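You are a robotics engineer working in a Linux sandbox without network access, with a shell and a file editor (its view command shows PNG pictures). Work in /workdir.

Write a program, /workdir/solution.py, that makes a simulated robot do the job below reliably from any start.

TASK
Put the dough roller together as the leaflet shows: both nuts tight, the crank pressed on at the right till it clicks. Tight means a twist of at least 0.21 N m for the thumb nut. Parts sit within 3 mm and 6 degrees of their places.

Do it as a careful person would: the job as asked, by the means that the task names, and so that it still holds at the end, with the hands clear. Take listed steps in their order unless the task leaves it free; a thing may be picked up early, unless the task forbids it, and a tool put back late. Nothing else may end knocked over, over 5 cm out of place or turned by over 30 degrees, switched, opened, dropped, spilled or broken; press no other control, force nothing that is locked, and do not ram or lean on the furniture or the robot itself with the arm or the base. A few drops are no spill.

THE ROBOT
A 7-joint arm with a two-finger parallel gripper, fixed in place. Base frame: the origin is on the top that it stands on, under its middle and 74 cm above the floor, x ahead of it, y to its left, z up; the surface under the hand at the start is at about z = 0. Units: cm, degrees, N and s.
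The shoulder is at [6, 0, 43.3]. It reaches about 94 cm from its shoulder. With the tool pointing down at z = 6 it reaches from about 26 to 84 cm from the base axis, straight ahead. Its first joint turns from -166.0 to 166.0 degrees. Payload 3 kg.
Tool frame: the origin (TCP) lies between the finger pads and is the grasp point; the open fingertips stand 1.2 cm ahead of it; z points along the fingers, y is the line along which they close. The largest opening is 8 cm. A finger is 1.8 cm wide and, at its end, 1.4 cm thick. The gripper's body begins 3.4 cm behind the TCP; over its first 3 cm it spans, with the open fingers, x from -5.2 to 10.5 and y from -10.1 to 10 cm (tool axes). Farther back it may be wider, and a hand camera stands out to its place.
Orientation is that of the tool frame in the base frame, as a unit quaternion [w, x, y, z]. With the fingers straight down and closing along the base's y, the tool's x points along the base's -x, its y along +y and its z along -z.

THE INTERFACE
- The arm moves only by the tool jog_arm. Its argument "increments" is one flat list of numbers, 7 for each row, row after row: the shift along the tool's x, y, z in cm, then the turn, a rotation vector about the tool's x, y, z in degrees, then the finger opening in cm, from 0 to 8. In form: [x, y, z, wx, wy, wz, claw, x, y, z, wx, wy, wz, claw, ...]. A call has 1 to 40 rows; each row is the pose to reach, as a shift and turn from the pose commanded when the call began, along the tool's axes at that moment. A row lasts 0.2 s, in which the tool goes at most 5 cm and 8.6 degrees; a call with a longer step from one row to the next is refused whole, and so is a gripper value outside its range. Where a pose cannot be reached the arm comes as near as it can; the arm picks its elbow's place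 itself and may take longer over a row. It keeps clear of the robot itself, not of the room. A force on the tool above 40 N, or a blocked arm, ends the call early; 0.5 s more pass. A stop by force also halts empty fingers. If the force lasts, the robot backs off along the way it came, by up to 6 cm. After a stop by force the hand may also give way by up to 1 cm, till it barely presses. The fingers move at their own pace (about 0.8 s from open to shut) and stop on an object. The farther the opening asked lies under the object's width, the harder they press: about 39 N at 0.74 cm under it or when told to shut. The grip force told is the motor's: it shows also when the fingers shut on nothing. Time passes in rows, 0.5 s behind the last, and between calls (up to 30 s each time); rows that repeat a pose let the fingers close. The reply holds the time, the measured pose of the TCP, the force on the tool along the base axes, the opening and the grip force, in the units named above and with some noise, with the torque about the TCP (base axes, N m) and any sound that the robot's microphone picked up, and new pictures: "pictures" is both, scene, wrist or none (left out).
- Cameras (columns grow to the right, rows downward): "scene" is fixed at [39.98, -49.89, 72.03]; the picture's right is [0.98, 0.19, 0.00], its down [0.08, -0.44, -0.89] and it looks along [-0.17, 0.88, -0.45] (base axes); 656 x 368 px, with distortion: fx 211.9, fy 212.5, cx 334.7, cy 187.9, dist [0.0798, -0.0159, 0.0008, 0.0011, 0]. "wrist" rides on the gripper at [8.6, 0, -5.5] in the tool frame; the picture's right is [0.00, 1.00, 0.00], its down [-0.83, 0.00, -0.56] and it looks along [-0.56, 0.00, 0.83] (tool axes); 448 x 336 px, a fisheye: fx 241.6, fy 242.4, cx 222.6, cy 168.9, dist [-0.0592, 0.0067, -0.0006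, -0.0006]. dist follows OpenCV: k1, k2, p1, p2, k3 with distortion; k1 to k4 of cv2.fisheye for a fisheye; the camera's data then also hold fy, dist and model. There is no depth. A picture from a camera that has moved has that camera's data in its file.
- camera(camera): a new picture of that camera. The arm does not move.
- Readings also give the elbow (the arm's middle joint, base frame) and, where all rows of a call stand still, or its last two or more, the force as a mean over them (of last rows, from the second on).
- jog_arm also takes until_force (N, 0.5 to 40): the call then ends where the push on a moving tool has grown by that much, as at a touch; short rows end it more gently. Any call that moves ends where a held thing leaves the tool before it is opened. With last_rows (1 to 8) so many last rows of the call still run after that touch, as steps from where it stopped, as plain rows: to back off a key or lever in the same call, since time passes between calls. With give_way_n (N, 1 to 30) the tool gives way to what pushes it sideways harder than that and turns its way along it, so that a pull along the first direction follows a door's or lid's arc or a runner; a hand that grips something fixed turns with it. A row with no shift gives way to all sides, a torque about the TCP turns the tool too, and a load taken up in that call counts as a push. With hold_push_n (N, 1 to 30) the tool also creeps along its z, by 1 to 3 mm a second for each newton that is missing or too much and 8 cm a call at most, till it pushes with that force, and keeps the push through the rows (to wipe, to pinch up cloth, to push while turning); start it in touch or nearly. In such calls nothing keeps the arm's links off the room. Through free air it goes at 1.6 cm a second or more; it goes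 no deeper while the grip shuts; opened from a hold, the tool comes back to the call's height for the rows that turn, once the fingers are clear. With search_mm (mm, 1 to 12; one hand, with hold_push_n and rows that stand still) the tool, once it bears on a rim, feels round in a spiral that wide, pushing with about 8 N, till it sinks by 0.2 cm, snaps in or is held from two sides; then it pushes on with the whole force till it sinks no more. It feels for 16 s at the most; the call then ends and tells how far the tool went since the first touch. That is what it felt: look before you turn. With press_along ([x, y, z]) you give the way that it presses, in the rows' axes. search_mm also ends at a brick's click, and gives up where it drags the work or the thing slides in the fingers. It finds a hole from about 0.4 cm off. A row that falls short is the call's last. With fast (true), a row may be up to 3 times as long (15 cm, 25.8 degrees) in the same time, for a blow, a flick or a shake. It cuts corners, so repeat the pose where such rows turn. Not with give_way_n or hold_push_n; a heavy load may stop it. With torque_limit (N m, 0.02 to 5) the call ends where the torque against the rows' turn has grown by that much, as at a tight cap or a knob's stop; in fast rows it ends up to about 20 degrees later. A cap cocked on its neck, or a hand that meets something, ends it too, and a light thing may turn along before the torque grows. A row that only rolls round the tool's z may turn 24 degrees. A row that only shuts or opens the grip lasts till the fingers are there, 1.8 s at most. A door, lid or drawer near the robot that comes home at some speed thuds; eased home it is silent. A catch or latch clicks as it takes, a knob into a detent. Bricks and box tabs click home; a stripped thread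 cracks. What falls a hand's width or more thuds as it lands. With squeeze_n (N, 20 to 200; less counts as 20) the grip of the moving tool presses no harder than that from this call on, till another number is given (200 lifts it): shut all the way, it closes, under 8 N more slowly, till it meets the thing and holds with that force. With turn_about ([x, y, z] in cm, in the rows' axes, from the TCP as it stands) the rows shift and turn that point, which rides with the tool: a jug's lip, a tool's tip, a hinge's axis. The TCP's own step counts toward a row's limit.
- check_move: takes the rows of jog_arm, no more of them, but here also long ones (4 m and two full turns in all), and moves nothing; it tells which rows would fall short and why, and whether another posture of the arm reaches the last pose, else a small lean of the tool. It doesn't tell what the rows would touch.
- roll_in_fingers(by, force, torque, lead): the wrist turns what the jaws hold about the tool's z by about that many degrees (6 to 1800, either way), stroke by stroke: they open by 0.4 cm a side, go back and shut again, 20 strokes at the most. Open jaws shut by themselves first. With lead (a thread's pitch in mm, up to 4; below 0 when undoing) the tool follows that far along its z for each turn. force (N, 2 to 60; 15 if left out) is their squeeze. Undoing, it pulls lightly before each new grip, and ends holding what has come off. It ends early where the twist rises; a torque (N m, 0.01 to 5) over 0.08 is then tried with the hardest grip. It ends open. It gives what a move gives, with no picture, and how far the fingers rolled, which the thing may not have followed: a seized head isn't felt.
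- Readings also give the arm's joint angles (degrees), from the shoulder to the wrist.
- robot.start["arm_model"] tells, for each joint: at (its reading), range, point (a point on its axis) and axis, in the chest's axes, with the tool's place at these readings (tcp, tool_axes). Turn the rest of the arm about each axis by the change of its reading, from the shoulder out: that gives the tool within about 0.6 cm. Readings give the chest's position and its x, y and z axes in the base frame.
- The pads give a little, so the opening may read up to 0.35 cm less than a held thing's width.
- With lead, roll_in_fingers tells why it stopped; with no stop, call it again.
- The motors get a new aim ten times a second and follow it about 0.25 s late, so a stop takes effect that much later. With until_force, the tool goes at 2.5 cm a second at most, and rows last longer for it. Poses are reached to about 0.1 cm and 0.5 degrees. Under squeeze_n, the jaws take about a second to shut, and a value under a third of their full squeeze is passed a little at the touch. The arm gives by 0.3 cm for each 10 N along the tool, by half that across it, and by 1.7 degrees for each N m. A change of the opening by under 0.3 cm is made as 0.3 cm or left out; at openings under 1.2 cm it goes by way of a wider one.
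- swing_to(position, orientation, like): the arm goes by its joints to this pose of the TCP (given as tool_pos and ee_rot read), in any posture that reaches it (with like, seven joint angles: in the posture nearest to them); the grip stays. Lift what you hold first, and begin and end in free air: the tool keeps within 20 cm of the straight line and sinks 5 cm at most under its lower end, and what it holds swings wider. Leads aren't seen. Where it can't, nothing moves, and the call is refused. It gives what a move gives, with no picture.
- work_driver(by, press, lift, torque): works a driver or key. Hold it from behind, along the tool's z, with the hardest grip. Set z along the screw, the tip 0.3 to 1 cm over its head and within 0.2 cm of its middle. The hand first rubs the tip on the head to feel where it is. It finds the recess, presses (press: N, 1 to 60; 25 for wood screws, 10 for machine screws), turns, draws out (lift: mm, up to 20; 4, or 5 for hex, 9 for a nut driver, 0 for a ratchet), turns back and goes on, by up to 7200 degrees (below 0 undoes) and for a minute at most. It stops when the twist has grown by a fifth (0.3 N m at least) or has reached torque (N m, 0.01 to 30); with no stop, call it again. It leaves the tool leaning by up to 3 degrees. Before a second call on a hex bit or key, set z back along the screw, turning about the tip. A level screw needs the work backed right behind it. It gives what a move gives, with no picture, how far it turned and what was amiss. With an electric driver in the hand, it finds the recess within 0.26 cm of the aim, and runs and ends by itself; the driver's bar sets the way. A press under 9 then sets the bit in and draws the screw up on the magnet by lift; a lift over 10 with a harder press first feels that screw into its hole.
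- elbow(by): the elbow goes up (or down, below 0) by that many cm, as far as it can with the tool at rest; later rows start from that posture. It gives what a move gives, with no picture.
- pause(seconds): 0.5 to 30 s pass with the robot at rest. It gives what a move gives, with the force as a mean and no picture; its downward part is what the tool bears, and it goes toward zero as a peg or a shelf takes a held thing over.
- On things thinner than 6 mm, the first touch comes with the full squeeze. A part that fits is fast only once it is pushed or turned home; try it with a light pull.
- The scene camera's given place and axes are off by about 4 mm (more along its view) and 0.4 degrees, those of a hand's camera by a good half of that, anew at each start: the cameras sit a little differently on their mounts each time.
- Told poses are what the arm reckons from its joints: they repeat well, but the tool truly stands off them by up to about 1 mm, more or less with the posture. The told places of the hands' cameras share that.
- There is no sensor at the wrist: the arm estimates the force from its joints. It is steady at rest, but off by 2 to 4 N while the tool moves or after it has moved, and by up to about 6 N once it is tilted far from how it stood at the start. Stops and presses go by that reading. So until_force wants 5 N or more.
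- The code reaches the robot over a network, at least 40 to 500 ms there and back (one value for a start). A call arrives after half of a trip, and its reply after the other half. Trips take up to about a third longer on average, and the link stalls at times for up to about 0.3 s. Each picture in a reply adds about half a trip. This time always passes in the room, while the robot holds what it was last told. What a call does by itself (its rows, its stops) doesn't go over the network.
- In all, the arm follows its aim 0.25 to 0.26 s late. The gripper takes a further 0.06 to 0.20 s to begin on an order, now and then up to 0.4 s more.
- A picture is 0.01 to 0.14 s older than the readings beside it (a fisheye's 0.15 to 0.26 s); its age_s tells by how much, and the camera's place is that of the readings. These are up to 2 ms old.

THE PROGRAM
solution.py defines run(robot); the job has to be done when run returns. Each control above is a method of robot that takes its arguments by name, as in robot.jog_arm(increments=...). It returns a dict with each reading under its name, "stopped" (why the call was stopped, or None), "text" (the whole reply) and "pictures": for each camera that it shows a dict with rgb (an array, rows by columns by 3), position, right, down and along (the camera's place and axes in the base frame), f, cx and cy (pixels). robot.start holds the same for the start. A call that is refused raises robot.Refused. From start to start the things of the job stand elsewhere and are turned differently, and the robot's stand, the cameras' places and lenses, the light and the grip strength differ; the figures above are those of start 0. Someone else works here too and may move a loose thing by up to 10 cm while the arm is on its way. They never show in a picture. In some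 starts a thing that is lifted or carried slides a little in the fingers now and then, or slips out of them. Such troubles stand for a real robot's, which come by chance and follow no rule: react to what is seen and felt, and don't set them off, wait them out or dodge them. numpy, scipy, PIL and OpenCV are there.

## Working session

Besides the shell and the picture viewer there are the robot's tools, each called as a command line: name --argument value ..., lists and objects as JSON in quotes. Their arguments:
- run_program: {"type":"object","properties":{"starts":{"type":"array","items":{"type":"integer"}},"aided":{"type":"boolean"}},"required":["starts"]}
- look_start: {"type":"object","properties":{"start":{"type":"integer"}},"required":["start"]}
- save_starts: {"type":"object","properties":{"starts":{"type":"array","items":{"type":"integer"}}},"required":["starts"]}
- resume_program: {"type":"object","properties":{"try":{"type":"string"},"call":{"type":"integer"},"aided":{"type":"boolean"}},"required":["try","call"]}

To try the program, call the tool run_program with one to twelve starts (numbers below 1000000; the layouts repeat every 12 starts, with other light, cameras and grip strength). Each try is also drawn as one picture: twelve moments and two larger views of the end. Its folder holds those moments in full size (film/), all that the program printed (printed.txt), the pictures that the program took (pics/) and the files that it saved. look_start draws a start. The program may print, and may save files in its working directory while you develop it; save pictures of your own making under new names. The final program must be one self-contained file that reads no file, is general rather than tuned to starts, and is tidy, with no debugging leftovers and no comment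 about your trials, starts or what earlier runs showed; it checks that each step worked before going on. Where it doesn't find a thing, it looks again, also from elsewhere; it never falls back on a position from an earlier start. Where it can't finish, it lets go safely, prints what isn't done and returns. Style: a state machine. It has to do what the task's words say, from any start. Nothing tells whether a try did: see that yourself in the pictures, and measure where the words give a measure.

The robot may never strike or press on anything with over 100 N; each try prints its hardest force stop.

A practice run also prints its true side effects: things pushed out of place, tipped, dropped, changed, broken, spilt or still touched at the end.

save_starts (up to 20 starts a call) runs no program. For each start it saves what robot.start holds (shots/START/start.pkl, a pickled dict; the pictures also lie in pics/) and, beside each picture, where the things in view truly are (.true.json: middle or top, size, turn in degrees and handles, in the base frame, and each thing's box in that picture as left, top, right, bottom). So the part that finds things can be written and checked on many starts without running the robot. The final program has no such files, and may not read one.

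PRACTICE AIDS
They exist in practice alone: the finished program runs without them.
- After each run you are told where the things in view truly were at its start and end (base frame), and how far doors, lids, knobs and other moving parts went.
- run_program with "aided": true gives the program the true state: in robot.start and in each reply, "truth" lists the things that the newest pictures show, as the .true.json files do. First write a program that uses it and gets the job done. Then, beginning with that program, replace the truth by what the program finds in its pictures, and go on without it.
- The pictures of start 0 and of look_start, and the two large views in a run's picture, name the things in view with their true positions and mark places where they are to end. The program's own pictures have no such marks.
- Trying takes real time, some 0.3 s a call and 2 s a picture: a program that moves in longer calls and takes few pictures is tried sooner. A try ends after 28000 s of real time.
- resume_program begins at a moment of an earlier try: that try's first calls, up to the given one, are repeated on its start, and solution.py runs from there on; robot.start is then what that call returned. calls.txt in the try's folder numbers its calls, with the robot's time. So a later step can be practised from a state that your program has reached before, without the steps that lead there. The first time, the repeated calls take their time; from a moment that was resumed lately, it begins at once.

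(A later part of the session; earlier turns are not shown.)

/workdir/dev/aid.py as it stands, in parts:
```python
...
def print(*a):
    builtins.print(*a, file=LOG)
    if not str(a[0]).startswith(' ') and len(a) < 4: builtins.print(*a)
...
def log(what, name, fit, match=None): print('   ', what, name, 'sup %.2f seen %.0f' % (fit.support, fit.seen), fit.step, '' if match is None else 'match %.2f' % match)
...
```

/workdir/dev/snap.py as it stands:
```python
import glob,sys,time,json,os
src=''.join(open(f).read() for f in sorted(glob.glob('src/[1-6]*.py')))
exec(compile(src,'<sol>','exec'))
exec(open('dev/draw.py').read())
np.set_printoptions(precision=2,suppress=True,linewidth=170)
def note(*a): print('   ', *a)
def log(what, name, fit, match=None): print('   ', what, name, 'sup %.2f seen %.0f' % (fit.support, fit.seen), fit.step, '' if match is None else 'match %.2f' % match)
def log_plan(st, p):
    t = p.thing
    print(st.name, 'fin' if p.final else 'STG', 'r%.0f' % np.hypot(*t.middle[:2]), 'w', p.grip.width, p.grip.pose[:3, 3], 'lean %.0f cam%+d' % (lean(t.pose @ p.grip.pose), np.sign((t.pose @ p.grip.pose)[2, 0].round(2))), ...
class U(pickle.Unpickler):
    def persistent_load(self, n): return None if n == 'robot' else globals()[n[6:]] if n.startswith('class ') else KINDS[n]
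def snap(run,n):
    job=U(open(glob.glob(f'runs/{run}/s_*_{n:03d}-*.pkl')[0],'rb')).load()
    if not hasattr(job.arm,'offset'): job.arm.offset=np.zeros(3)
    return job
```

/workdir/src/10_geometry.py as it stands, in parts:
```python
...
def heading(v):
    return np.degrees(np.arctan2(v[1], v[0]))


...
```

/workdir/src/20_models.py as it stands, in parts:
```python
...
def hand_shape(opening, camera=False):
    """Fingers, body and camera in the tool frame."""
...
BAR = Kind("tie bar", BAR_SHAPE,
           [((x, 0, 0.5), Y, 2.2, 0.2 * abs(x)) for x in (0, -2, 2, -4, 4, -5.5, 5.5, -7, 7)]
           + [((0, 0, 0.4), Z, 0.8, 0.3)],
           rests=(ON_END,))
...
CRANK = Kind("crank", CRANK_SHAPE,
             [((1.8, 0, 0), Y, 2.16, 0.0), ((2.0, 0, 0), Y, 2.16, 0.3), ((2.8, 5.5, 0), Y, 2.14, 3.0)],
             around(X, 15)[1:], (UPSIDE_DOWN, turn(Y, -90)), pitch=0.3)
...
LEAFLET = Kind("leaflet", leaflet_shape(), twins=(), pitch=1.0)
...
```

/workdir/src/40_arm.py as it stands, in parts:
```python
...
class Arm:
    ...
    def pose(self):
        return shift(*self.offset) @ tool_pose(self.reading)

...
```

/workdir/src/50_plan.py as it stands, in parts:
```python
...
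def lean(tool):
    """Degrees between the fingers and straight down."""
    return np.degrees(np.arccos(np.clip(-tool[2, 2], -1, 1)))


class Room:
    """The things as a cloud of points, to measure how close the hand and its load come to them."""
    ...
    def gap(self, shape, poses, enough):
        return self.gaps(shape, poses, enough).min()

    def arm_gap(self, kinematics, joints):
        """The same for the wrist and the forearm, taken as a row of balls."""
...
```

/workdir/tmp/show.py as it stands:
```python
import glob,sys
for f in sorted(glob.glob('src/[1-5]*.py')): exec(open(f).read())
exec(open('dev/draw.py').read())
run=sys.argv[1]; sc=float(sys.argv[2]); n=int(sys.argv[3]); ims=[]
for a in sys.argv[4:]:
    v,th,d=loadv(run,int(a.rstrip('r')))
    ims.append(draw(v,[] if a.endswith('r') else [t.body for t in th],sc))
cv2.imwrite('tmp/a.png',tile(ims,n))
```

```bash
cd /workdir && sed -n '/^left top block/,$p' runs/032_start18/log.txt | head -22 | cut -c1-150; echo ------; sed -n '/^tie bar/,$p' runs/032_start19/log.txt | grep -v "look\|locate [lbrcd]" | head -90 | cut -c1-150
```

```text
left top block fin r67 w 5.8 [-0.    0.    1.69] lean 22 cam-1 short 0.0 cost 0.8 0.6 0.4
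    look 57 t=591
    locate top block sup 0.93 seen 94 [-0.08  0.02  0.    0.    0.    0.17] match 0.89
    width 5.76 5.8 38.8
    look 58 t=602
    held top block sup 0.70 seen 92 [ 0.02  0.01 -0.05 -0.09  0.54  0.01] match 0.54
    look 59 t=611
    held top block sup 0.73 seen 83 [ 0.1   0.02 -0.09  0.54  5.21 -0.13] match -8.79
    base  sup 0.76 seen 138 [ 0.04 -0.06 -0.   -0.01 -0.    0.  ] 
    look 60 t=617
    held top block sup 0.84 seen 181 [-0.23 -0.01  0.63 -0.49  1.49  0.25] match 29.49
    base  sup 0.77 seen 162 [-0.    0.05 -0.01  0.02 -0.    0.16] 
    look 61 t=625
    held top block sup 0.86 seen 180 [-0.1   0.    0.09  0.12 -0.07  0.04] match -0.07
    base  sup 0.80 seen 126 [ 0.02 -0.04  0.02  0.    0.    0.02] 
    insert False [-0.01 -0.01  3.56] [1.7 0.3 1.9]
    look 62 t=632
    verify top block sup 0.13 seen 96 [ 0.01  0.02  0.2   0.05 -0.06 -0.01] 
    look 63 t=640
    look 64 t=645
    look 65 t=651
    verify top block sup 0.20 seen 279 [-0.01 -0.03  0.21  0.09 -0.28  0.44] 
------
tie bar fin r83 w 2.2 [ 0.  -0.   1.6] lean 12 cam+1 short 0.0 cost 0.8 0.0 0.1
    locate tie bar sup 0.80 seen 176 [-0.3  -0.11  0.    0.    0.   -1.02] match 0.71
Trouble in 'grasp': stopped in row 18: the force on the tool changed by as much as was asked; the commanded pose now lies on the row's line, as far al
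    base  sup 0.62 seen 1014 [-0.07 -0.03  0.02 -0.01  0.01  0.01] 
    locate thumb nut sup 0.93 seen 40 [-0. -0. -0.  0.  0. -0.] match 0.92
    locate thumb nut sup 0.93 seen 37 [ 0.02  0.02  0.    0.    0.   -0.  ] match 0.92
    locate tie bar sup 0.23 seen 145 [ 0.34  0.65 -0.01 -0.   -0.    1.14] match -0.08
    found leaflet 1.43 [ 65.24 -19.6   12.88] yaw -37 [-0.    0.81  0.59]
    found tie bar 2.40 [ 72.6  -54.02   0.4 ] yaw -48 [-0. -0.  1.]
tie bar fin r90 w 2.2 [-4.  -0.   1.7] lean 22 cam+1 short 0.0 cost 1.8 0.0 0.1
    locate tie bar sup 0.83 seen 186 [ 0.01 -0.    0.    0.    0.    0.09] match 0.78
    width 2.11 2.2 33.7
    held tie bar sup 0.84 seen 128 [-0.09  0.05  0.08  0.08 -0.44 -0.16] match -0.44
    held tie bar sup 0.77 seen 80 [-0.06 -0.01  0.02 -0.05 -0.64  0.09] match -0.64
    base  sup 0.67 seen 105 [-0.01  0.04 -0.06 -0.   -0.01 -0.02] 
    insert True [ 0.04 -0.06  0.83] [ 0.8  0.2 -2.6]
    held tie bar sup 0.80 seen 74 [-0.02  0.    0.02 -0.   -0.59 -0.01] match -0.59
    felt [ 0.19 -0.1   0.14] [-0.4  0.8  1.7] stopped in row 10: it sank and bears again, or is held from two sides; the commanded pose is now the mea
    insert True [ 0.21 -0.12  0.14] [-0.5  0.6  0.1]
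    verify tie bar sup 0.87 seen 127 [ 0.06 -0.05  0.28  0.07 -0.6   0.07] 
right thumb nut fin r80 w 2.92 [-0.    0.    1.45] lean 0 cam+0 short 0.0 cost 0.2 0.0 0.0
    locate thumb nut sup 0.83 seen 55 [ 0.08 -0.03 -0.    0.   -0.    0.  ] match 0.78
    width 2.92 2.92 34.0
    held thumb nut sup 0.92 seen 40 [-0.02  0.03 -0.05 -0.05  0.21 -0.  ] match 0.21
    held thumb nut sup 0.96 seen 39 [ 0.01  0.01 -0.    0.05  0.13 -0.  ] match 0.13
    base  sup 0.41 seen 288 [ 0.01  0.23  0.2  -0.02 -0.01 -1.93] 
    insert True [ 0.02  0.03 -0.16] [ 0.9 -0.7  0.4]
    verify thumb nut sup 0.89 seen 68 [-0.04  0.01 -0.16 -0.11  0.15  0.  ] 
    base  sup 0.50 seen 187 [ 0.06  0.02 -0.11 -0.    0.01  0.09] 
    nut  sup 0.86 seen 66 [-0.04 -0.01 -0.11 -0.   -0.    0.  ] 
    nut height 0.64 None 712.8
    rolled 1040.0 [ 0.01  0.01 -0.26]
    base  sup 0.64 seen 460 [ 0.07 -0.24  0.08  0.01 -0.02  1.81] 
    nut  sup 0.87 seen 74 [-0.02 -0.03 -0.32  0.03 -0.04 -0.  ] 
    nut height 0.31 None 781.3
    rolled 914.0 [-0.05  0.03 -0.42]
    base  sup 0.41 seen 197 [-0.06  0.3  -0.01 -0.    0.01 -2.08] 
    nut  sup 0.86 seen 78 [-0.03  0.02 -0.35  0.    0.04  0.  ] 
    nut height -0.03 the twist at the wrist rose to the torque asked for 868.2
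    twists -0.11 [0.45 0.43 0.43]
left thumb nut fin r84 w 2.92 [-0.    0.    1.61] lean 12 cam-1 short 0.0 cost 0.5 0.0 0.0
    locate thumb nut sup 0.80 seen 57 [ 0.06 -0.1   0.   -0.    0.    0.  ] match 0.77
    width 2.89 2.92 34.2
    held thumb nut sup 0.94 seen 28 [-0.    0.03 -0.08 -0.14  0.43  0.02] match 0.43
    held thumb nut sup 0.93 seen 28 [ 0.04  0.01 -0.03 -0.17  0.27  0.02] match 0.27
    base  sup 0.60 seen 478 [-0.04 -0.35 -0.04 -0.02  0.02  2.04] 
    held thumb nut sup 0.92 seen 28 [ 0.02  0.   -0.02 -0.13  0.05  0.02] match 0.05
    base  sup 0.59 seen 622 [-0.    0.03 -0.02 -0.05  0.02  0.01] 
    insert True [-0.02 -0.04  0.99] [-1.9 -1.8  1.5]
    held thumb nut sup 0.93 seen 29 [ 0.02  0.   -0.02 -0.1   0.28  0.01] match 0.28
    felt [-0.16 -0.04  0.13] [-1.1 -0.1  3. ] stopped in row 10: it sank and bears again, or is held from two sides; the commanded pose is now the mea
    insert True [-0.16 -0.03  0.13] [-0.1 -0.1  1.3]
    verify thumb nut sup 0.89 seen 67 [-0.01 -0.06  0.03  0.18  0.21  0.  ] 
    base  sup 0.59 seen 429 [ 0.03  0.05 -0.   -0.02  0.03  0.13] 
    nut  sup 0.87 seen 68 [ 0.01 -0.07  0.01  0.03  0.03 -0.  ] 
    nut height 0.76 None 932.5
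    rolled 1050.0 [-0.08  0.    0.33]
    base  sup 0.53 seen 247 [ 0.04 -0.08  0.14  0.03 -0.01 -0.27] 
    nut  sup 0.88 seen 74 [-0.04  0.   -0.07  0.01 -0.02  0.  ] 
    nut height 0.68 None 999.6
    rolled 1050.0 [-0.05  0.07  0.04]
    base  sup 0.60 seen 309 [ 0.03 -0.01  0.02  0.01 -0.01 -0.11] 
    nut  sup 0.87 seen 75 [-0.03 -0.01 -0.02  0.   -0.03  0.  ] 
    nut height 0.67 None 1077.3
    rolled 1050.0 [-0.05  0.08  0.13]
    base  sup 0.59 seen 313 [ 0.01  0.01 -0.01  0.01 -0.01  0.  ] 
    nut  sup 0.78 seen 59 [-0.03  0.01  0.   -0.01 -0.04 -0.  ] 
    nut height 0.67 None 1155.9
    rolled 1050.0 [-0.06  0.07  0.22]
    base  sup 0.58 seen 268 [ 0.04  0.01  0.03  0.01 -0.01  0.03] 
    nut  sup 0.60 seen 17 [-0.07  0.01 -0.05 -0.01 -0.06 -0.  ] 
    nut height 0.62 None 1234.9
    rolled 1050.0 [0.03 0.   0.16]
    base  sup 0.60 seen 174 [ 0.2  -0.   -0.01  0.   -0.01  0.14] 
    nut  sup 0.61 seen 2 [-0.   -0.12 -0.01  0.02 -0.01 -0.  ] 
    nut height 0.61 None 1312.9
    rolled 1050.0 [0.06 0.18 0.04]
    base  sup 0.40 seen 51 [ 0.18 -0.1   0.02  0.   -0.01 -0.02] 
    nut  sup 0.30 seen 6 [ 0.01  0.01 -0.08  0.    0.02  0.  ] 
Trouble in 'screw': the nut is not on its post
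    base  sup 0.19 seen 468 [0.14 0.07 0.11 0.01 0.   0.1 ] 
    telltale machine [0.52 0.11]
    found machine 1.38 [ 41.33 -33.93   7.01] yaw -44 [-0.  0.  1.]
    found leaflet 1.43 [ 65.24 -19.55  12.88] yaw -37 [-0.    0.81  0.59]
    base  sup 0.08 seen 64 [ 0.03 -0.08  0.01 -0.    0.01  0.02] 
    nut  sup 0.23 seen 14 [ 0.01  0.06  0.1   0.01  0.03 -0.01] 
Trouble in 'screw': the nut is not on its post
    base  sup 0.15 seen 372 [0.55 0.   0.04 0.   0.   1.07] 
    telltale machine [0.09 0.74]
    found machine 1.26 [ 41.18 -33.78   6.61] yaw 136 [ 0. -0.  1.]
```

```bash
cd /workdir && cat > tmp/mv.sh <<'E'
# usage: mv.sh run pattern-of-log-trouble ; prints moves with stops that are not insert stops
awk '{print}' runs/$1/moves.txt | sed -e 's/stopped in row \([0-9]*\): the force on the tool changed.*/STOP r\1/' -e 's/; the commanded.*//' -e "s/'until_force'/uf/" -e 's/  */ /g' | sed -n "$2p" | cut -c1-170
E
for s in 14 16 19; do echo == $s; grep -n -B4 "Trouble in 'grasp'" runs/032_start$s/log.txt | grep "look\|fin \|STG\|Trouble" | cut -c1-110; done; grep -n "'until_force': 8.*stopped\|'until_force': 14.*stopped" runs/032_start1[469]/moves.txt | sed -e 's/stopped in row \([0-9]*\): the force on the tool changed.*/STOP r\1/' -e 's/  */ /g' | cut -c1-170
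```

```text
== 14
179-tie bar fin r87 w 2.2 [-5.5   0.    1.44] lean 0 cam+0 short 0.0 cost 1.6 2.7 0.1
180-    look 53 t=612
182:Trouble in 'grasp': stopped in row 16: the force on the tool changed by as much as was asked; the commande
194-tie bar fin r87 w 2.2 [-5.5   0.    1.45] lean 0 cam+0 short 0.0 cost 1.6 2.7 0.1
195-    look 58 t=668
197:Trouble in 'grasp': stopped in row 17: the force on the tool changed by as much as was asked; the commande
209-tie bar fin r87 w 2.2 [-5.5   0.    1.45] lean 0 cam+0 short 0.0 cost 2.4 2.5 0.1
210-    look 63 t=726
212:Trouble in 'grasp': stopped in row 18: the force on the tool changed by as much as was asked; the commande
224-tie bar fin r87 w 2.2 [-5.5  0.   1.7] lean 22 cam+1 short 0.0 cost 2.1 2.7 0.1
225-    look 68 t=786
227:Trouble in 'grasp': stopped in row 19: the force on the tool changed by as much as was asked; the commande
== 16
191-tie bar fin r73 w 2.2 [ 0.   -0.    1.45] lean 0 cam+0 short 0.0 cost 0.5 0.1 0.1
192-    look 55 t=558
195:Trouble in 'grasp': the fingers did not shut on the tie bar as they should
208-tie bar fin r69 w 2.2 [-2.    0.    1.61] lean 12 cam+1 short 0.0 cost 1.2 2.8 0.1
209-    look 60 t=613
211:Trouble in 'grasp': stopped in row 15: the force on the tool changed by as much as was asked; the commande
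223-tie bar fin r69 w 2.2 [-4.    0.    1.44] lean 0 cam+0 short 0.0 cost 1.3 2.7 0.1
224-    look 65 t=664
226:Trouble in 'grasp': stopped in row 16: the force on the tool changed by as much as was asked; the commande
238-tie bar fin r69 w 2.2 [-2.    0.    1.44] lean 0 cam+0 short 0.0 cost 0.9 2.7 0.1
239-    look 70 t=715
241:Trouble in 'grasp': stopped in row 15: the force on the tool changed by as much as was asked; the commande
253-tie bar fin r69 w 2.2 [-0.    0.    1.61] lean 12 cam+1 short 0.0 cost 0.8 2.8 0.1
254-    look 75 t=766
256:Trouble in 'grasp': stopped in row 19: the force on the tool changed by as much as was asked; the commande
== 19
209-tie bar fin r83 w 2.2 [ 0.  -0.   1.6] lean 12 cam+1 short 0.0 cost 0.8 0.0 0.1
210-    look 62 t=590
212:Trouble in 'grasp': stopped in row 18: the force on the tool changed by as much as was asked; the commande
runs/032_start14/moves.txt:238:238 t=615.9 jog_arm {'until_force': 8} [ 65.88 -47.41 3.21] F [ 0.8 -1.2 0.7] T [0.13 0.1 0. ] w 7.96 0.1 STOP r16
runs/032_start14/moves.txt:256:256 t=672.7 jog_arm {'until_force': 8} [ 66.13 -47.52 2.9 ] F [0.2 0.7 0. ] T [-0.22 0.04 -0.13] w 7.96 0.1 STOP r17
runs/032_start14/moves.txt:274:274 t=730.8 jog_arm {'until_force': 8} [ 65.97 -47.43 2.22] F [-0.6 -0.5 0.1] T [-0.12 -0.11 -0.05] w 7.96 0.1 STOP r18
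runs/032_start14/moves.txt:292:292 t=791.6 jog_arm {'until_force': 8} [ 65.84 -47.43 2.39] F [-0.5 0.3 0.6] T [-0.3 0.13 -0.17] w 7.96 0.0 STOP r19
runs/032_start16/moves.txt:267:267 t=616.8 jog_arm {'until_force': 8} [ 60.34 -29.61 3.7 ] F [ 0.2 -0.8 -0.6] T [-0.16 0. 0.05] w 8.0 0.0 STOP r15
runs/032_start16/moves.txt:285:285 t=667.5 jog_arm {'until_force': 8} [ 58.57 -28.6 3.25] F [ 0.6 -0.9 0.7] T [-0.02 0.05 0.08] w 8.0 0.0 STOP r16
runs/032_start16/moves.txt:303:303 t=718.7 jog_arm {'until_force': 8} [ 60.35 -29.6 3.63] F [-0.5 -0.3 0. ] T [-0.14 0.03 0.15] w 8.0 0.0 STOP r15
runs/032_start16/moves.txt:321:321 t=770.7 jog_arm {'until_force': 8} [ 62.01 -30.67 2.49] F [0.4 0.2 2. ] T [-0.13 -0.01 0.16] w 8.0 0.0 STOP r19
runs/032_start19/moves.txt:270:270 t=594.3 jog_arm {'until_force': 8} [ 68.88 -46.52 2.19] F [-0.4 -0.1 2.1] T [ 0.02 0.3 -0.08] w 3.96 0.0 STOP r18
```

```bash
cd /workdir && cat > tmp/s.py <<'E'
exec(open('dev/snap.py').read())
import re
for run in ('032_start14','032_start16','032_start19'):
    for f in sorted(glob.glob(f'runs/{run}/s_*recover*'),key=lambda f:f.split('_')[-1]):
        job=snap(run,int(f.split('_')[-1][:3]))
        if job.step.kind is not BAR and not (run[-1]=='6' and job.step.kind is CRANK) and not (run[-1]=='9' and job.arm.reading['time']<500): continue
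        T=job.arm.pose; h=hand_shape(round(job.arm.width,1),True)
        print(f.split('/')[1:],T[:3,3],'lean %.0f'%lean(T),[(t.kind.name,round(float(Room([t]).gap(h,[T],3)),2),round(float(Room([t]).arm_gap(job.kinematics,job.arm.joints)),1)) for t in job.things if (Room([t]).gap(h,[T],3)<2 or Room([t]).arm_gap(job.kinematics,job.arm.joints)<1.5) and t is not job.held], [ (t.pose[:3,3], round(heading(t.pose[:,0]))) for t in job.things if t.kind is LEAFLET])
E
python tmp/s.py; python tmp/show.py 032_start16 2 2 55 60 60r 61
```

```text
['032_start14', 's_615.9_096-recover.pkl'] [ 65.8  -47.41   3.16] lean 0 [('leaflet', 0.59, 1.8), ('thumb nut', 1.25, 1.8), ('tie bar', 1.22, 1.8)] [(array([ 59.44, -31.79,   0.03]), -47)]
['032_start14', 's_672.7_101-recover.pkl'] [ 66.05 -47.52   2.85] lean 0 [('leaflet', 0.41, 1.8), ('thumb nut', 0.99, 1.8), ('tie bar', 0.93, 1.8)] [(array([ 59.46, -31.81,   0.05]), -47)]
['032_start14', 's_730.8_106-recover.pkl'] [ 65.89 -47.43   2.17] lean 0 [('leaflet', 0.34, 1.8), ('thumb nut', 1.11, 1.8), ('tie bar', 0.36, 1.8)] [(array([ 59.72, -31.66,   0.06]), -46)]
['032_start14', 's_791.6_111-recover.pkl'] [ 65.76 -47.43   2.34] lean 22 [('leaflet', 0.1, 1.8), ('thumb nut', 0.78, 1.8), ('tie bar', 0.31, 1.8)] [(array([ 59.88, -31.59,   0.09]), -46)]
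['032_start16', 's_564.3_099-recover.pkl'] [ 63.52 -35.45   1.45] lean 0 [('leaflet', 1.12, 1.8), ('tie bar', -0.54, 1.8)] [(array([ 54.64, -16.75,   0.06]), -43)]
['032_start16', 's_616.8_104-recover.pkl'] [ 60.26 -29.66   3.64] lean 12 [('leaflet', 0.88, 1.8), ('dough shelf', 1.07, 1.8), ('tie bar', 1.53, 1.8)] [(array([ 54.63, -16.74,   0.08]), -43)]
['032_start16', 's_667.5_109-recover.pkl'] [ 58.49 -28.65   3.19] lean 0 [('leaflet', 0.64, 1.8), ('dough shelf', 0.86, 1.8), ('tie bar', 1.22, 1.8)] [(array([ 54.68, -16.75,   0.1 ]), -42)]
['032_start16', 's_718.7_114-recover.pkl'] [ 60.27 -29.66   3.57] lean 0 [('leaflet', 0.72, 1.8), ('dough shelf', 1.51, 1.8), ('tie bar', 1.62, 1.8)] [(array([ 54.83, -16.67,   0.12]), -42)]
['032_start16', 's_770.7_119-recover.pkl'] [ 61.93 -30.73   2.43] lean 12 [('leaflet', 0.24, 1.8), ('dough shelf', 1.4, 1.8), ('tie bar', 0.47, 1.8)] [(array([ 54.9 , -16.62,   0.13]), -42)]
['032_start16', 's_1403.4_160-recover.pkl'] [ 51.37 -50.56  22.01] lean 0 [] [(array([ 55.36, -16.33,   0.15]), -41)]
['032_start16', 's_1451.6_163-recover.pkl'] [ 55.04 -52.48  17.97] lean 15 [] [(array([ 55.48, -16.31,   0.2 ]), -41)]
['032_start16', 's_1509.8_165-recover.pkl'] [ 84.5  -26.33  24.77] lean 18 [] [(array([ 55.42, -16.3 ,   0.21]), -41)]
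['032_start16', 's_1545.5_167-recover.pkl'] [ 84.53 -26.61  25.21] lean 17 [] [(array([ 55.38, -16.27,   0.23]), -41)]
['032_start16', 's_1579.5_169-recover.pkl'] [ 84.63 -26.43  24.99] lean 18 [] [(array([ 55.38, -16.3 ,   0.24]), -41)]
['032_start16', 's_1613.2_171-recover.pkl'] [ 84.57 -26.64  25.1 ] lean 17 [] [(array([ 55.4 , -16.33,   0.26]), -41)]
['032_start16', 's_1647.0_173-recover.pkl'] [ 84.58 -26.68  24.87] lean 18 [] [(array([ 55.38, -16.33,   0.28]), -41)]
['032_start16', 's_1682.1_175-recover.pkl'] [ 84.54 -26.6   25.39] lean 17 [] [(array([ 55.4 , -16.32,   0.29]), -41)]
['032_start19', 's_438.3_077-recover.pkl'] [ 41.78 -34.33  10.86] lean 13 [('base', 1.53, 1.8)] [(array([ 59.59, -27.19,   0.05]), -37)]
['032_start19', 's_594.3_106-recover.pkl'] [ 68.95 -46.46   2.13] lean 12 [('tie bar', 0.9, 1.8)] [(array([ 59.74, -26.97,   0.05]), -37)]
```

View /workdir/tmp/a.png

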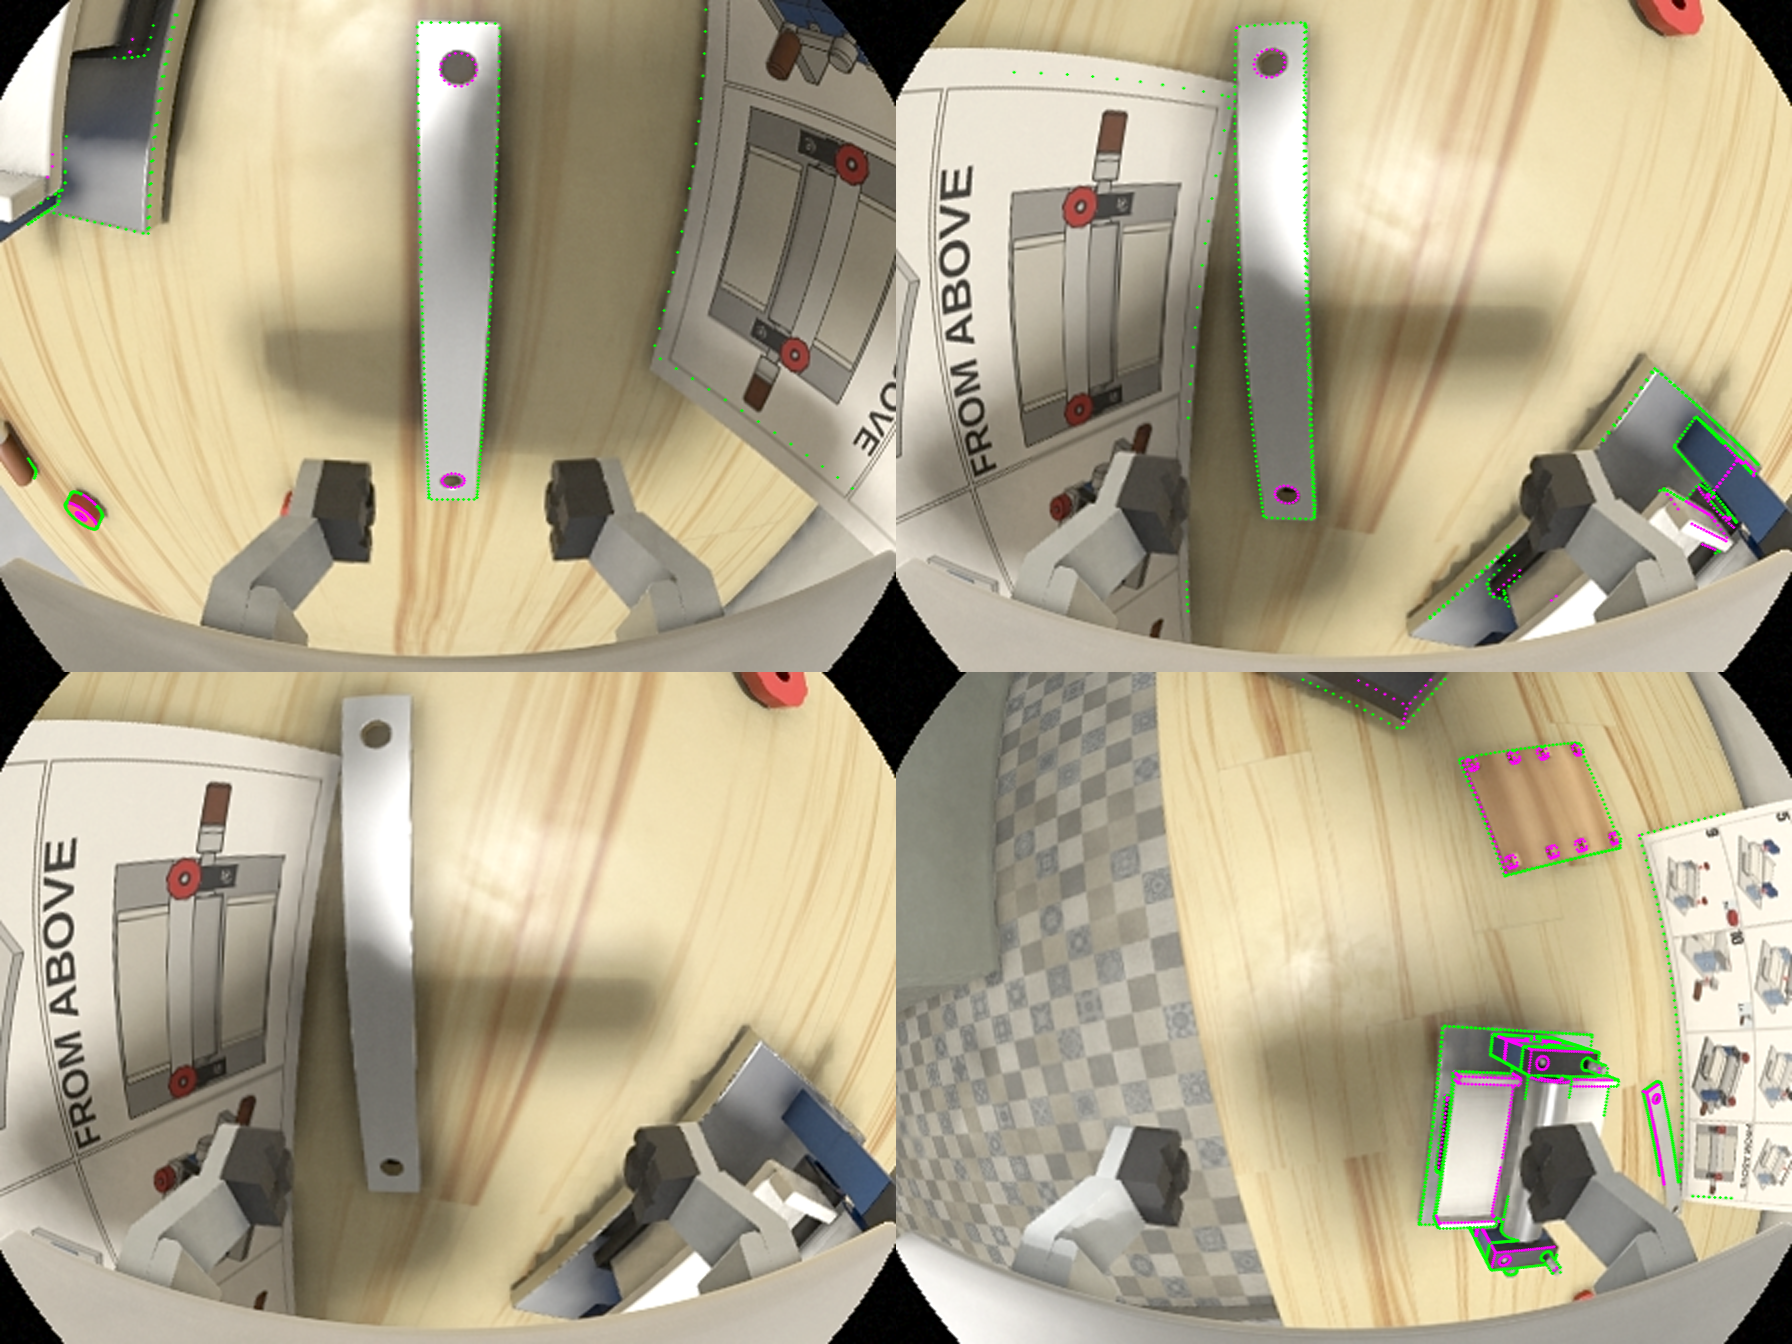

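```bash
cd /workdir && grep -B9 "Trouble in 'align'" runs/032_start19/log.txt | cut -c1-130; grep -n "t=43[0-9]\." runs/032_start19/moves.txt | cut -c1-150; echo; grep -B7 "Trouble in 'carry'" runs/032_start22/log.txt | cut -c1-130; grep -B3 -A1 "'until_force': 10.*stopped" runs/032_start22/moves.txt | cut -c1-150; echo;  grep -B6 "Trouble in 'carry'" runs/032_start16/log.txt | cut -c1-130; echo; grep -B4 -A1 "left the tool" runs/032_start1[24]/moves.txt | cut -c18-170; python tmp/show.py 032_start18 2 2 58 59 60 62
```

```text
    look 42 t=416
    held drive roller sup 0.62 seen 131 [-0.57  0.01 -0.11  0.05  0.57 -0.14] match 0.57
    base  sup 0.67 seen 228 [ 0.03 -0.02  0.02  0.01 -0.02 -0.01] 
    look 43 t=426
    held drive roller sup 0.69 seen 180 [ 0.58 -0.    0.11 -0.02 -0.45  0.06] match -0.45
    base  sup 0.68 seen 159 [-0.01  0.02 -0.01  0.01 -0.02 -0.02] 
    look 44 t=436
    held drive roller sup 0.66 seen 131 [ 0.38  0.    0.13  0.01 -6.41 -0.05] match 0.59
    base  sup 0.66 seen 217 [ 0.   -0.02  0.03  0.01 -0.01  0.03] 
Trouble in 'align': stopped in row 2: the force on the tool changed by as much as was asked; the commanded pose now lies on the ro
192:192 t=435.1 jog_arm {'until_force': 10} [ 41.73 -34.37  10.93] F [-1.3  0.9 -4.2] T [-0.1   0.05 -0.07] w 3.47 34.3  
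193:193 t=435.9 jog_arm {'pictures': 'wrist'} [ 41.73 -34.38  10.95] F [-1.5  1.  -4.2] T [-0.09  0.04 -0.08] w 3.47 33.8  
194:194 t=438.3 jog_arm {'until_force': 10} [ 41.71 -34.39  10.92] F [-1.7  0.9 -3.2] T [-0.19  0.08 -0.05] w 3.47 34.6  stopped in row 2: the force o
195:195 t=439.1 jog_arm {'until_force': 15} [ 41.76 -34.44  10.98] F [-0.7  0.9 -4.8] T [-0.26  0.04 -0.2 ] w 3.47 33.8  

    locate dough shelf sup 0.81 seen 193 [ 0.05  0.03  0.03  0.01  0.01 -0.22] match 0.61
    width 0.54 0.54 34.8
    look 30 t=278
    held dough shelf sup 0.88 seen 166 [ 0.08  0.01 -0.08 -0.07  0.02  0.09] match 0.02
    look 31 t=288
    held dough shelf sup 0.78 seen 145 [ 0.7  -0.02 -0.11  0.25 -7.03 -0.18] match -35.03
    base  sup 0.71 seen 544 [ 0.01 -0.05  0.09 -0.03 -0.    0.17] 
Trouble in 'carry': stopped in row 26: the force on the tool changed by as much as was asked; the commanded pose now lies on the r
130 t=287.9 jog_arm {'pictures': 'wrist'} [ 48.51 -33.57   9.55] F [-1.  -2.   0.7] T [ 0.14 -0.14 -0.02] w 0.54 35.2  
131 t=291.1 jog_arm {} [ 48.36 -33.53  22.03] F [ 0.  -0.8 -2. ] T [ 0.04 -0.12  0.12] w 0.54 35.3  
132 t=292.9 swing_to {} [ 48.85 -33.21  22.08] F [ 0.4 -1.7 -1.6] T [ 0.   -0.01 -0.21] w 0.54 34.7  
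133 t=299.0 jog_arm {'until_force': 10} [ 49.29 -33.03   9.85] F [-0.4 -2.  -0.8] T [ 0.21 -0.01 -0.16] w 0.54 34.8  stopped in row 26: the force on t
134 t=304.6 jog_arm {'until_force': 15} [ 48.78 -33.25  22.03] F [-1.2 -2.2 -2.6] T [ 0.06  0.11 -0.35] w 0.54 34.3  

left lower bearing block fin r36 w 1.8 [0.  1.9 2.7] lean 43 cam+1 short 0.0 cost 1.2 1.2 0.3
    look 15 t=145
    locate bearing block sup 0.92 seen 64 [ 0.07  0.05  0.   -0.   -0.   -0.02] match 0.63
    width 1.75 1.8 42.8
    look 16 t=155
    held bearing block sup 0.94 seen 104 [ 0.07  0.01 -0.05  0.14  0.6  -0.23] match 0.60
Trouble in 'carry': swing_to was refused: it found no way there; nothing moved

moves.txt-159 t=365.7 jog_arm {} [27.18  5.94  2.79] F [0.4 0.2 0.5] T [-0.24  0.03  0.29] w 5.76 36.8  
moves.txt-160 t=369.3 jog_arm {'until_force': 14} [27.05  5.82  9.76] F [ 1.3 -0.2 -0.7] T [-0.21  0.01 -0.25] w 5.76 37.0  
moves.txt-161 t=370.1 jog_arm {'pictures': 'wrist'} [27.05  5.82  9.75] F [ 1.3 -0.2 -0.7] T [-0.21  0.   -0.25] w 5.76 37.1  
moves.txt-162 t=371.8 jog_arm {} [27.04  5.81 16.07] F [0.4 1.1 0.1] T [-0.39 -0.16  0.06] w 5.76 36.8  
moves.txt:163 t=373.0 swing_to {} [29.83  6.68 16.19] F [ 1.8 -0.9 -0.3] T [-0.32 -0.04 -0.18] w 0.0 0.1 thud the held thing left the tool; the commanded
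moves.txt-164 t=374.6 jog_arm {} [29.78  6.68 16.18] F [1.1 0.4 0.3] T [-0.33 -0.12 -0.04] w 6.82 0.1  

moves.txt-424 t=1417.3 jog_arm {'until_force': 8} [ 43.99 -68.1    1.97] F [ 1.5 -0.4  0.1] T [-0.16  0.2   0.06] w 3.94 0.1  
moves.txt-425 t=1419.2 jog_arm {} [ 44.   -68.1    1.98] F [ 1.8 -0.4  0. ] T [-0.15  0.2   0.06] w 2.1 34.3  
moves.txt-426 t=1423.2 jog_arm {'until_force': 14} [ 43.89 -68.21   8.97] F [ 0.4  1.3 -0.5] T [-0.32  0.05 -0.19] w 2.1 33.7  
moves.txt-427 t=1424.3 jog_arm {'pictures': 'wrist'} [ 43.9  -68.24   9.  ] F [ 0.1  1.2 -0.3] T [-0.3  -0.03 -0.18] w 2.1 33.6  
moves.txt:428 t=1426.8 jog_arm {} [ 43.98 -68.2   16.15] F [2.7 0.8 1.4] T [-0.27  0.41 -0.28] w 0.0 23.7 thud stopped in row 5: the held thing left the 
moves.txt-429 t=1428.7 jog_arm {} [ 43.98 -68.2   16.13] F [2.6 1.  1.5] T [-0.32  0.46 -0.22] w 3.19 0.1 thud, thud 
```

View /workdir/tmp/a.png

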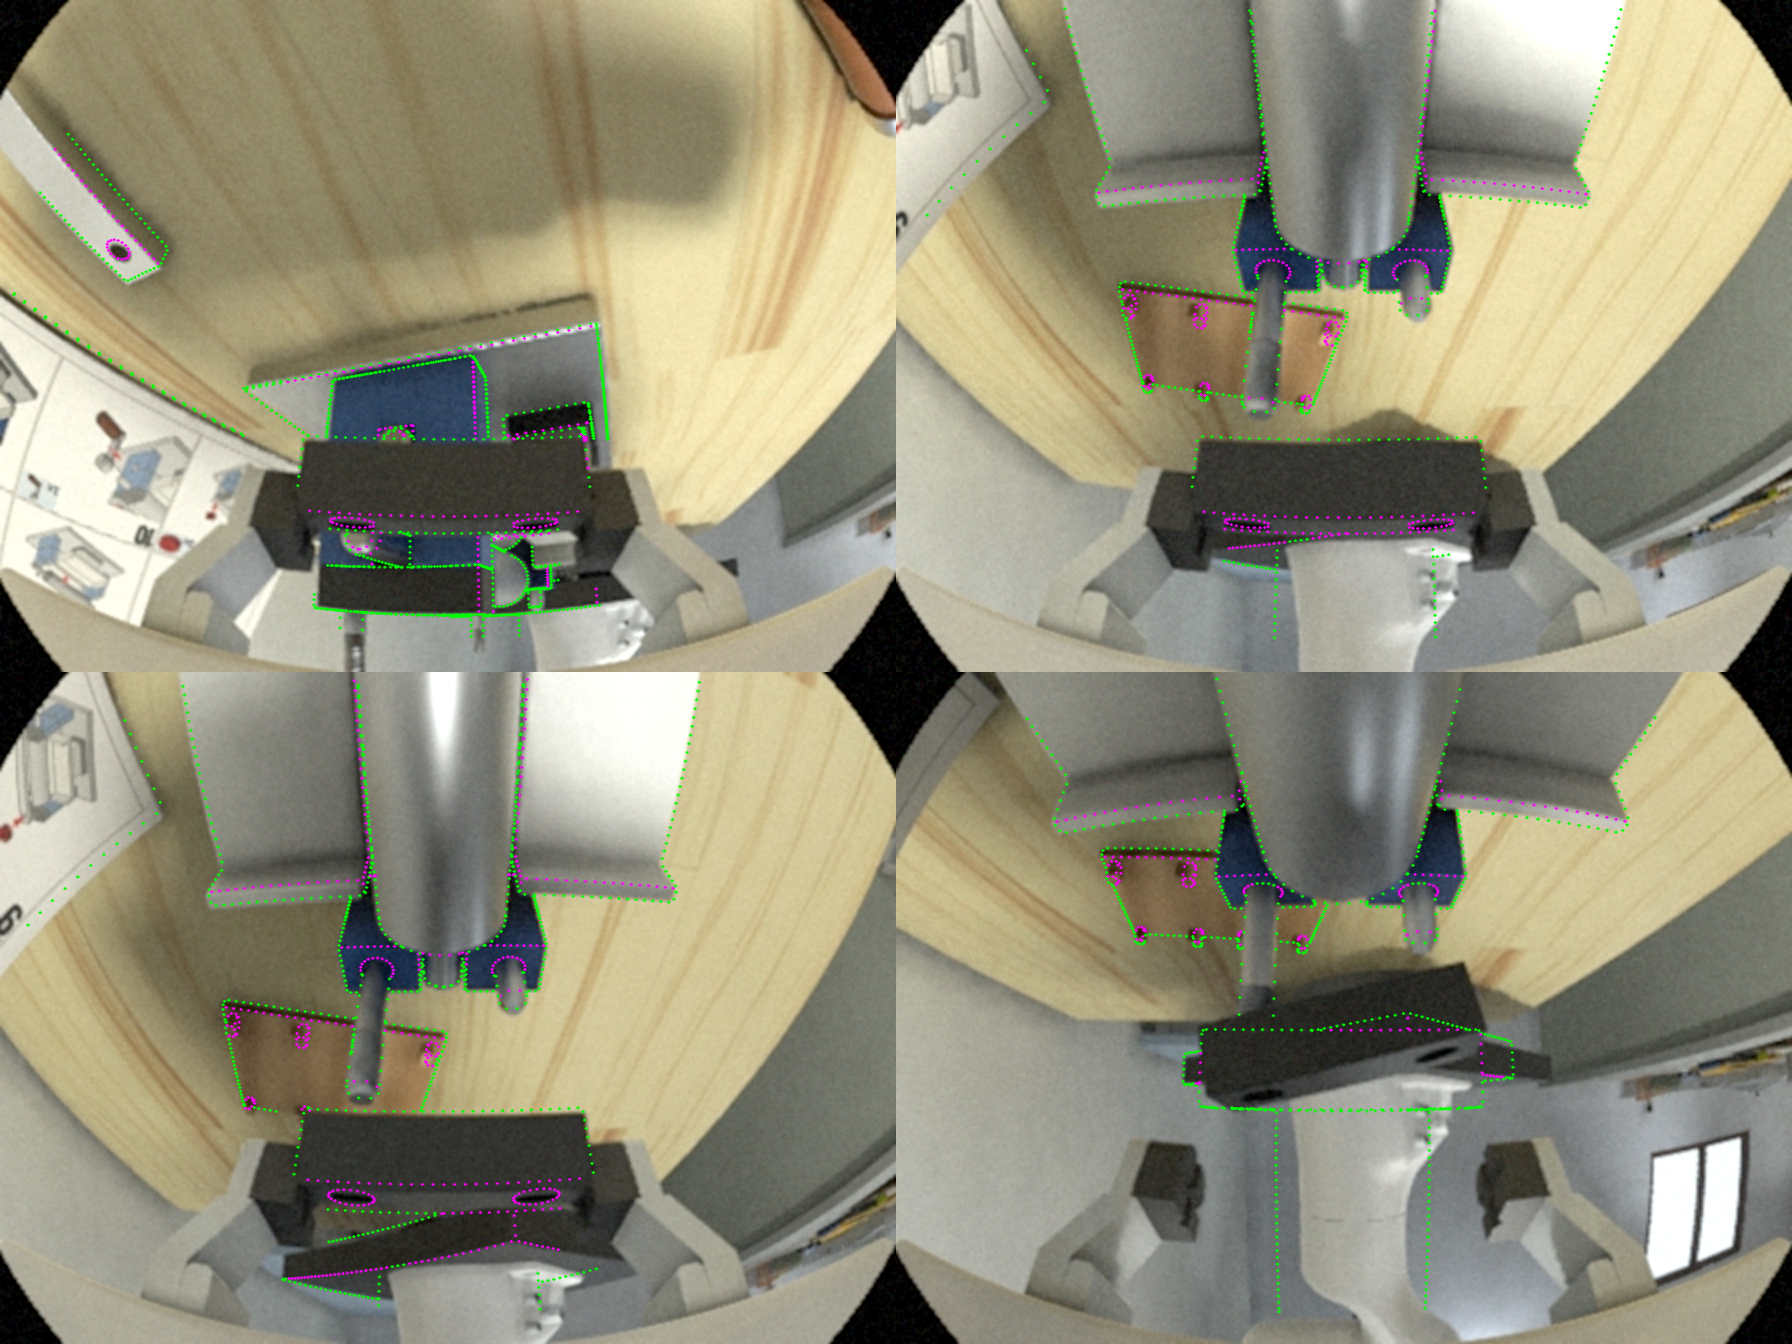

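```bash
cd /workdir && cat > tmp/held.py <<'E'
import re,glob,sys,numpy as np
for f in sorted(glob.glob(f'runs/{sys.argv[1]}_*/log.txt')):
    look=0
    for l in open(f):
        m=re.match(r'\s+look (\d+)',l)
        if m: look=int(m[1])
        m=re.match(r'\s+held (.*) sup (\S+) seen (\S+) \[(.*)\] match (\S+)',l)
        if m:
            s=np.array(m[4].split(),float)
            if np.hypot(s[0],s[2])>0.27 or abs(float(m[5]))>2.5 or float(m[2])<0.55: print(f.split('/')[1][4:],look,m[1],m[2],m[3],s[[0,2]],m[5])
E
python tmp/held.py 032; grep -c " held " runs/032_*/log.txt | tr '\n' ' '
```

```text
start12 26 plain roller 0.78 192 [0.32 0.58] 1.55
start12 27 plain roller 0.76 152 [-0.44 -0.22] -1.28
start12 30 dough shelf 0.39 166 [ 0.62 -0.12] -5.54
start12 35 dough shelf 0.83 144 [0.04 0.37] -0.12
start13 25 dough shelf 0.47 140 [ 0.07 -0.09] -0.53
start13 42 drive roller 0.82 174 [0.54 0.12] 0.77
start13 43 drive roller 0.81 126 [0.34 0.08] 0.26
start13 44 drive roller 0.64 132 [0.35 0.11] -7.61
start14 24 dough shelf 0.81 171 [-0.07  0.76] -0.04
start15 33 dough shelf 0.53 176 [ 0.01 -0.04] 0.01
start15 46 drive roller 0.78 175 [0.65 0.04] -1.84
start15 47 drive roller 0.73 128 [0.39 0.09] 0.41
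start15 49 drive roller 0.60 131 [-0.01  0.03] -4.36
start15 57 top block 0.97 83 [0.04 0.79] 1.18
start16 44 drive roller 0.52 132 [-0.    0.23] 2.90
start16 45 drive roller 0.76 97 [ 0.14 -0.33] -2.26
start16 81 tie bar 0.76 87 [-0.42 -0.07] 0.62
start16 82 tie bar 0.88 61 [0.3  0.07] -1.02
start17 28 dough shelf 0.41 181 [-0.24 -0.11] 4.24
start17 54 top block 0.93 29 [-0.09  0.04] -7.66
start17 58 top block 0.95 76 [-0.46  0.62] -0.01
start18 26 dough shelf 0.59 117 [ 0.43 -0.5 ] 4.66
start18 27 dough shelf 0.65 121 [-0.43  0.43] -4.72
start18 28 dough shelf 0.61 117 [ 0.07 -0.02] 7.75
start18 29 dough shelf 0.80 164 [-0.07  0.01] -7.68
start18 30 dough shelf 0.61 112 [ 0.06 -0.  ] 7.75
start18 31 dough shelf 0.80 166 [-0.07  0.  ] -7.73
start18 32 dough shelf 0.60 117 [ 0.07 -0.01] 7.60
start18 33 dough shelf 0.80 166 [-0.06  0.01] -7.60
start18 34 dough shelf 0.49 118 [-0.    0.03] -0.11
start18 35 dough shelf 0.56 86 [-0.24 -0.18] 4.56
start18 50 drive roller 0.54 139 [ 0.05 -0.08] 1.22
start18 51 drive roller 0.53 102 [ 0.09 -0.01] -0.39
start18 59 top block 0.73 83 [ 0.1  -0.09] -8.79
start18 60 top block 0.84 181 [-0.23  0.63] 29.49
start19 25 dough shelf 0.53 123 [-0.02  0.04] -0.23
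start19 40 drive roller 0.49 142 [ 0.1  -0.03] 0.23
start19 41 drive roller 0.68 180 [0.57 0.06] -1.30
start19 42 drive roller 0.62 131 [-0.57 -0.11] 0.57
start19 43 drive roller 0.69 180 [0.58 0.11] -0.45
start19 44 drive roller 0.66 131 [0.38 0.13] 0.59
start19 50 drive roller 0.57 103 [-0.9  -0.18] -4.23
start20 21 plain roller 0.74 139 [-0.13  0.25] -1.85
start21 24 dough shelf 0.44 163 [ 0.06 -0.09] -0.04
start21 25 dough shelf 0.54 120 [ 0.06 -0.05] -0.18
start21 41 drive roller 0.80 123 [0.53 0.15] 1.51
start21 42 drive roller 0.81 124 [0.3  0.08] 0.34
start21 43 drive roller 0.58 124 [0.   0.07] -3.87
start21 77 crank 0.53 177 [ 0.08 -0.16] -0.21
start22 31 dough shelf 0.78 145 [ 0.7  -0.11] -35.03
start22 36 dough shelf 0.87 125 [-0.49  0.34] 35.47
start23 46 drive roller 0.47 150 [-0.01 -0.09] -0.74
start23 47 drive roller 0.75 157 [0.55 0.1 ] 0.76
start23 48 drive roller 0.71 127 [0.37 0.09] -0.03
start23 49 drive roller 0.59 127 [-0.81 -0.13] -4.44
start23 54 top block 0.92 71 [0.18 0.12] -20.49
start23 63 tie bar 0.81 76 [-0.04  0.09] -2.59
start23 74 thumb nut 0.87 62 [0.05 0.03] 4.27
start23 84 crank 0.80 59 [ 0.12 -0.06] 2.78
runs/032_start12/log.txt:18 runs/032_start13/log.txt:37 runs/032_start14/log.txt:34 runs/032_start15/log.txt:48 runs/032_start16/log.txt:28 runs/032_start17/log.txt:41 runs/032_start18/log.txt:33 runs/032_start19/log.txt:41 runs/032_start20/log.txt:13 runs/032_start21/log.txt:37 runs/032_start22/log.txt:36 runs/032_start23/log.txt:39 
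```

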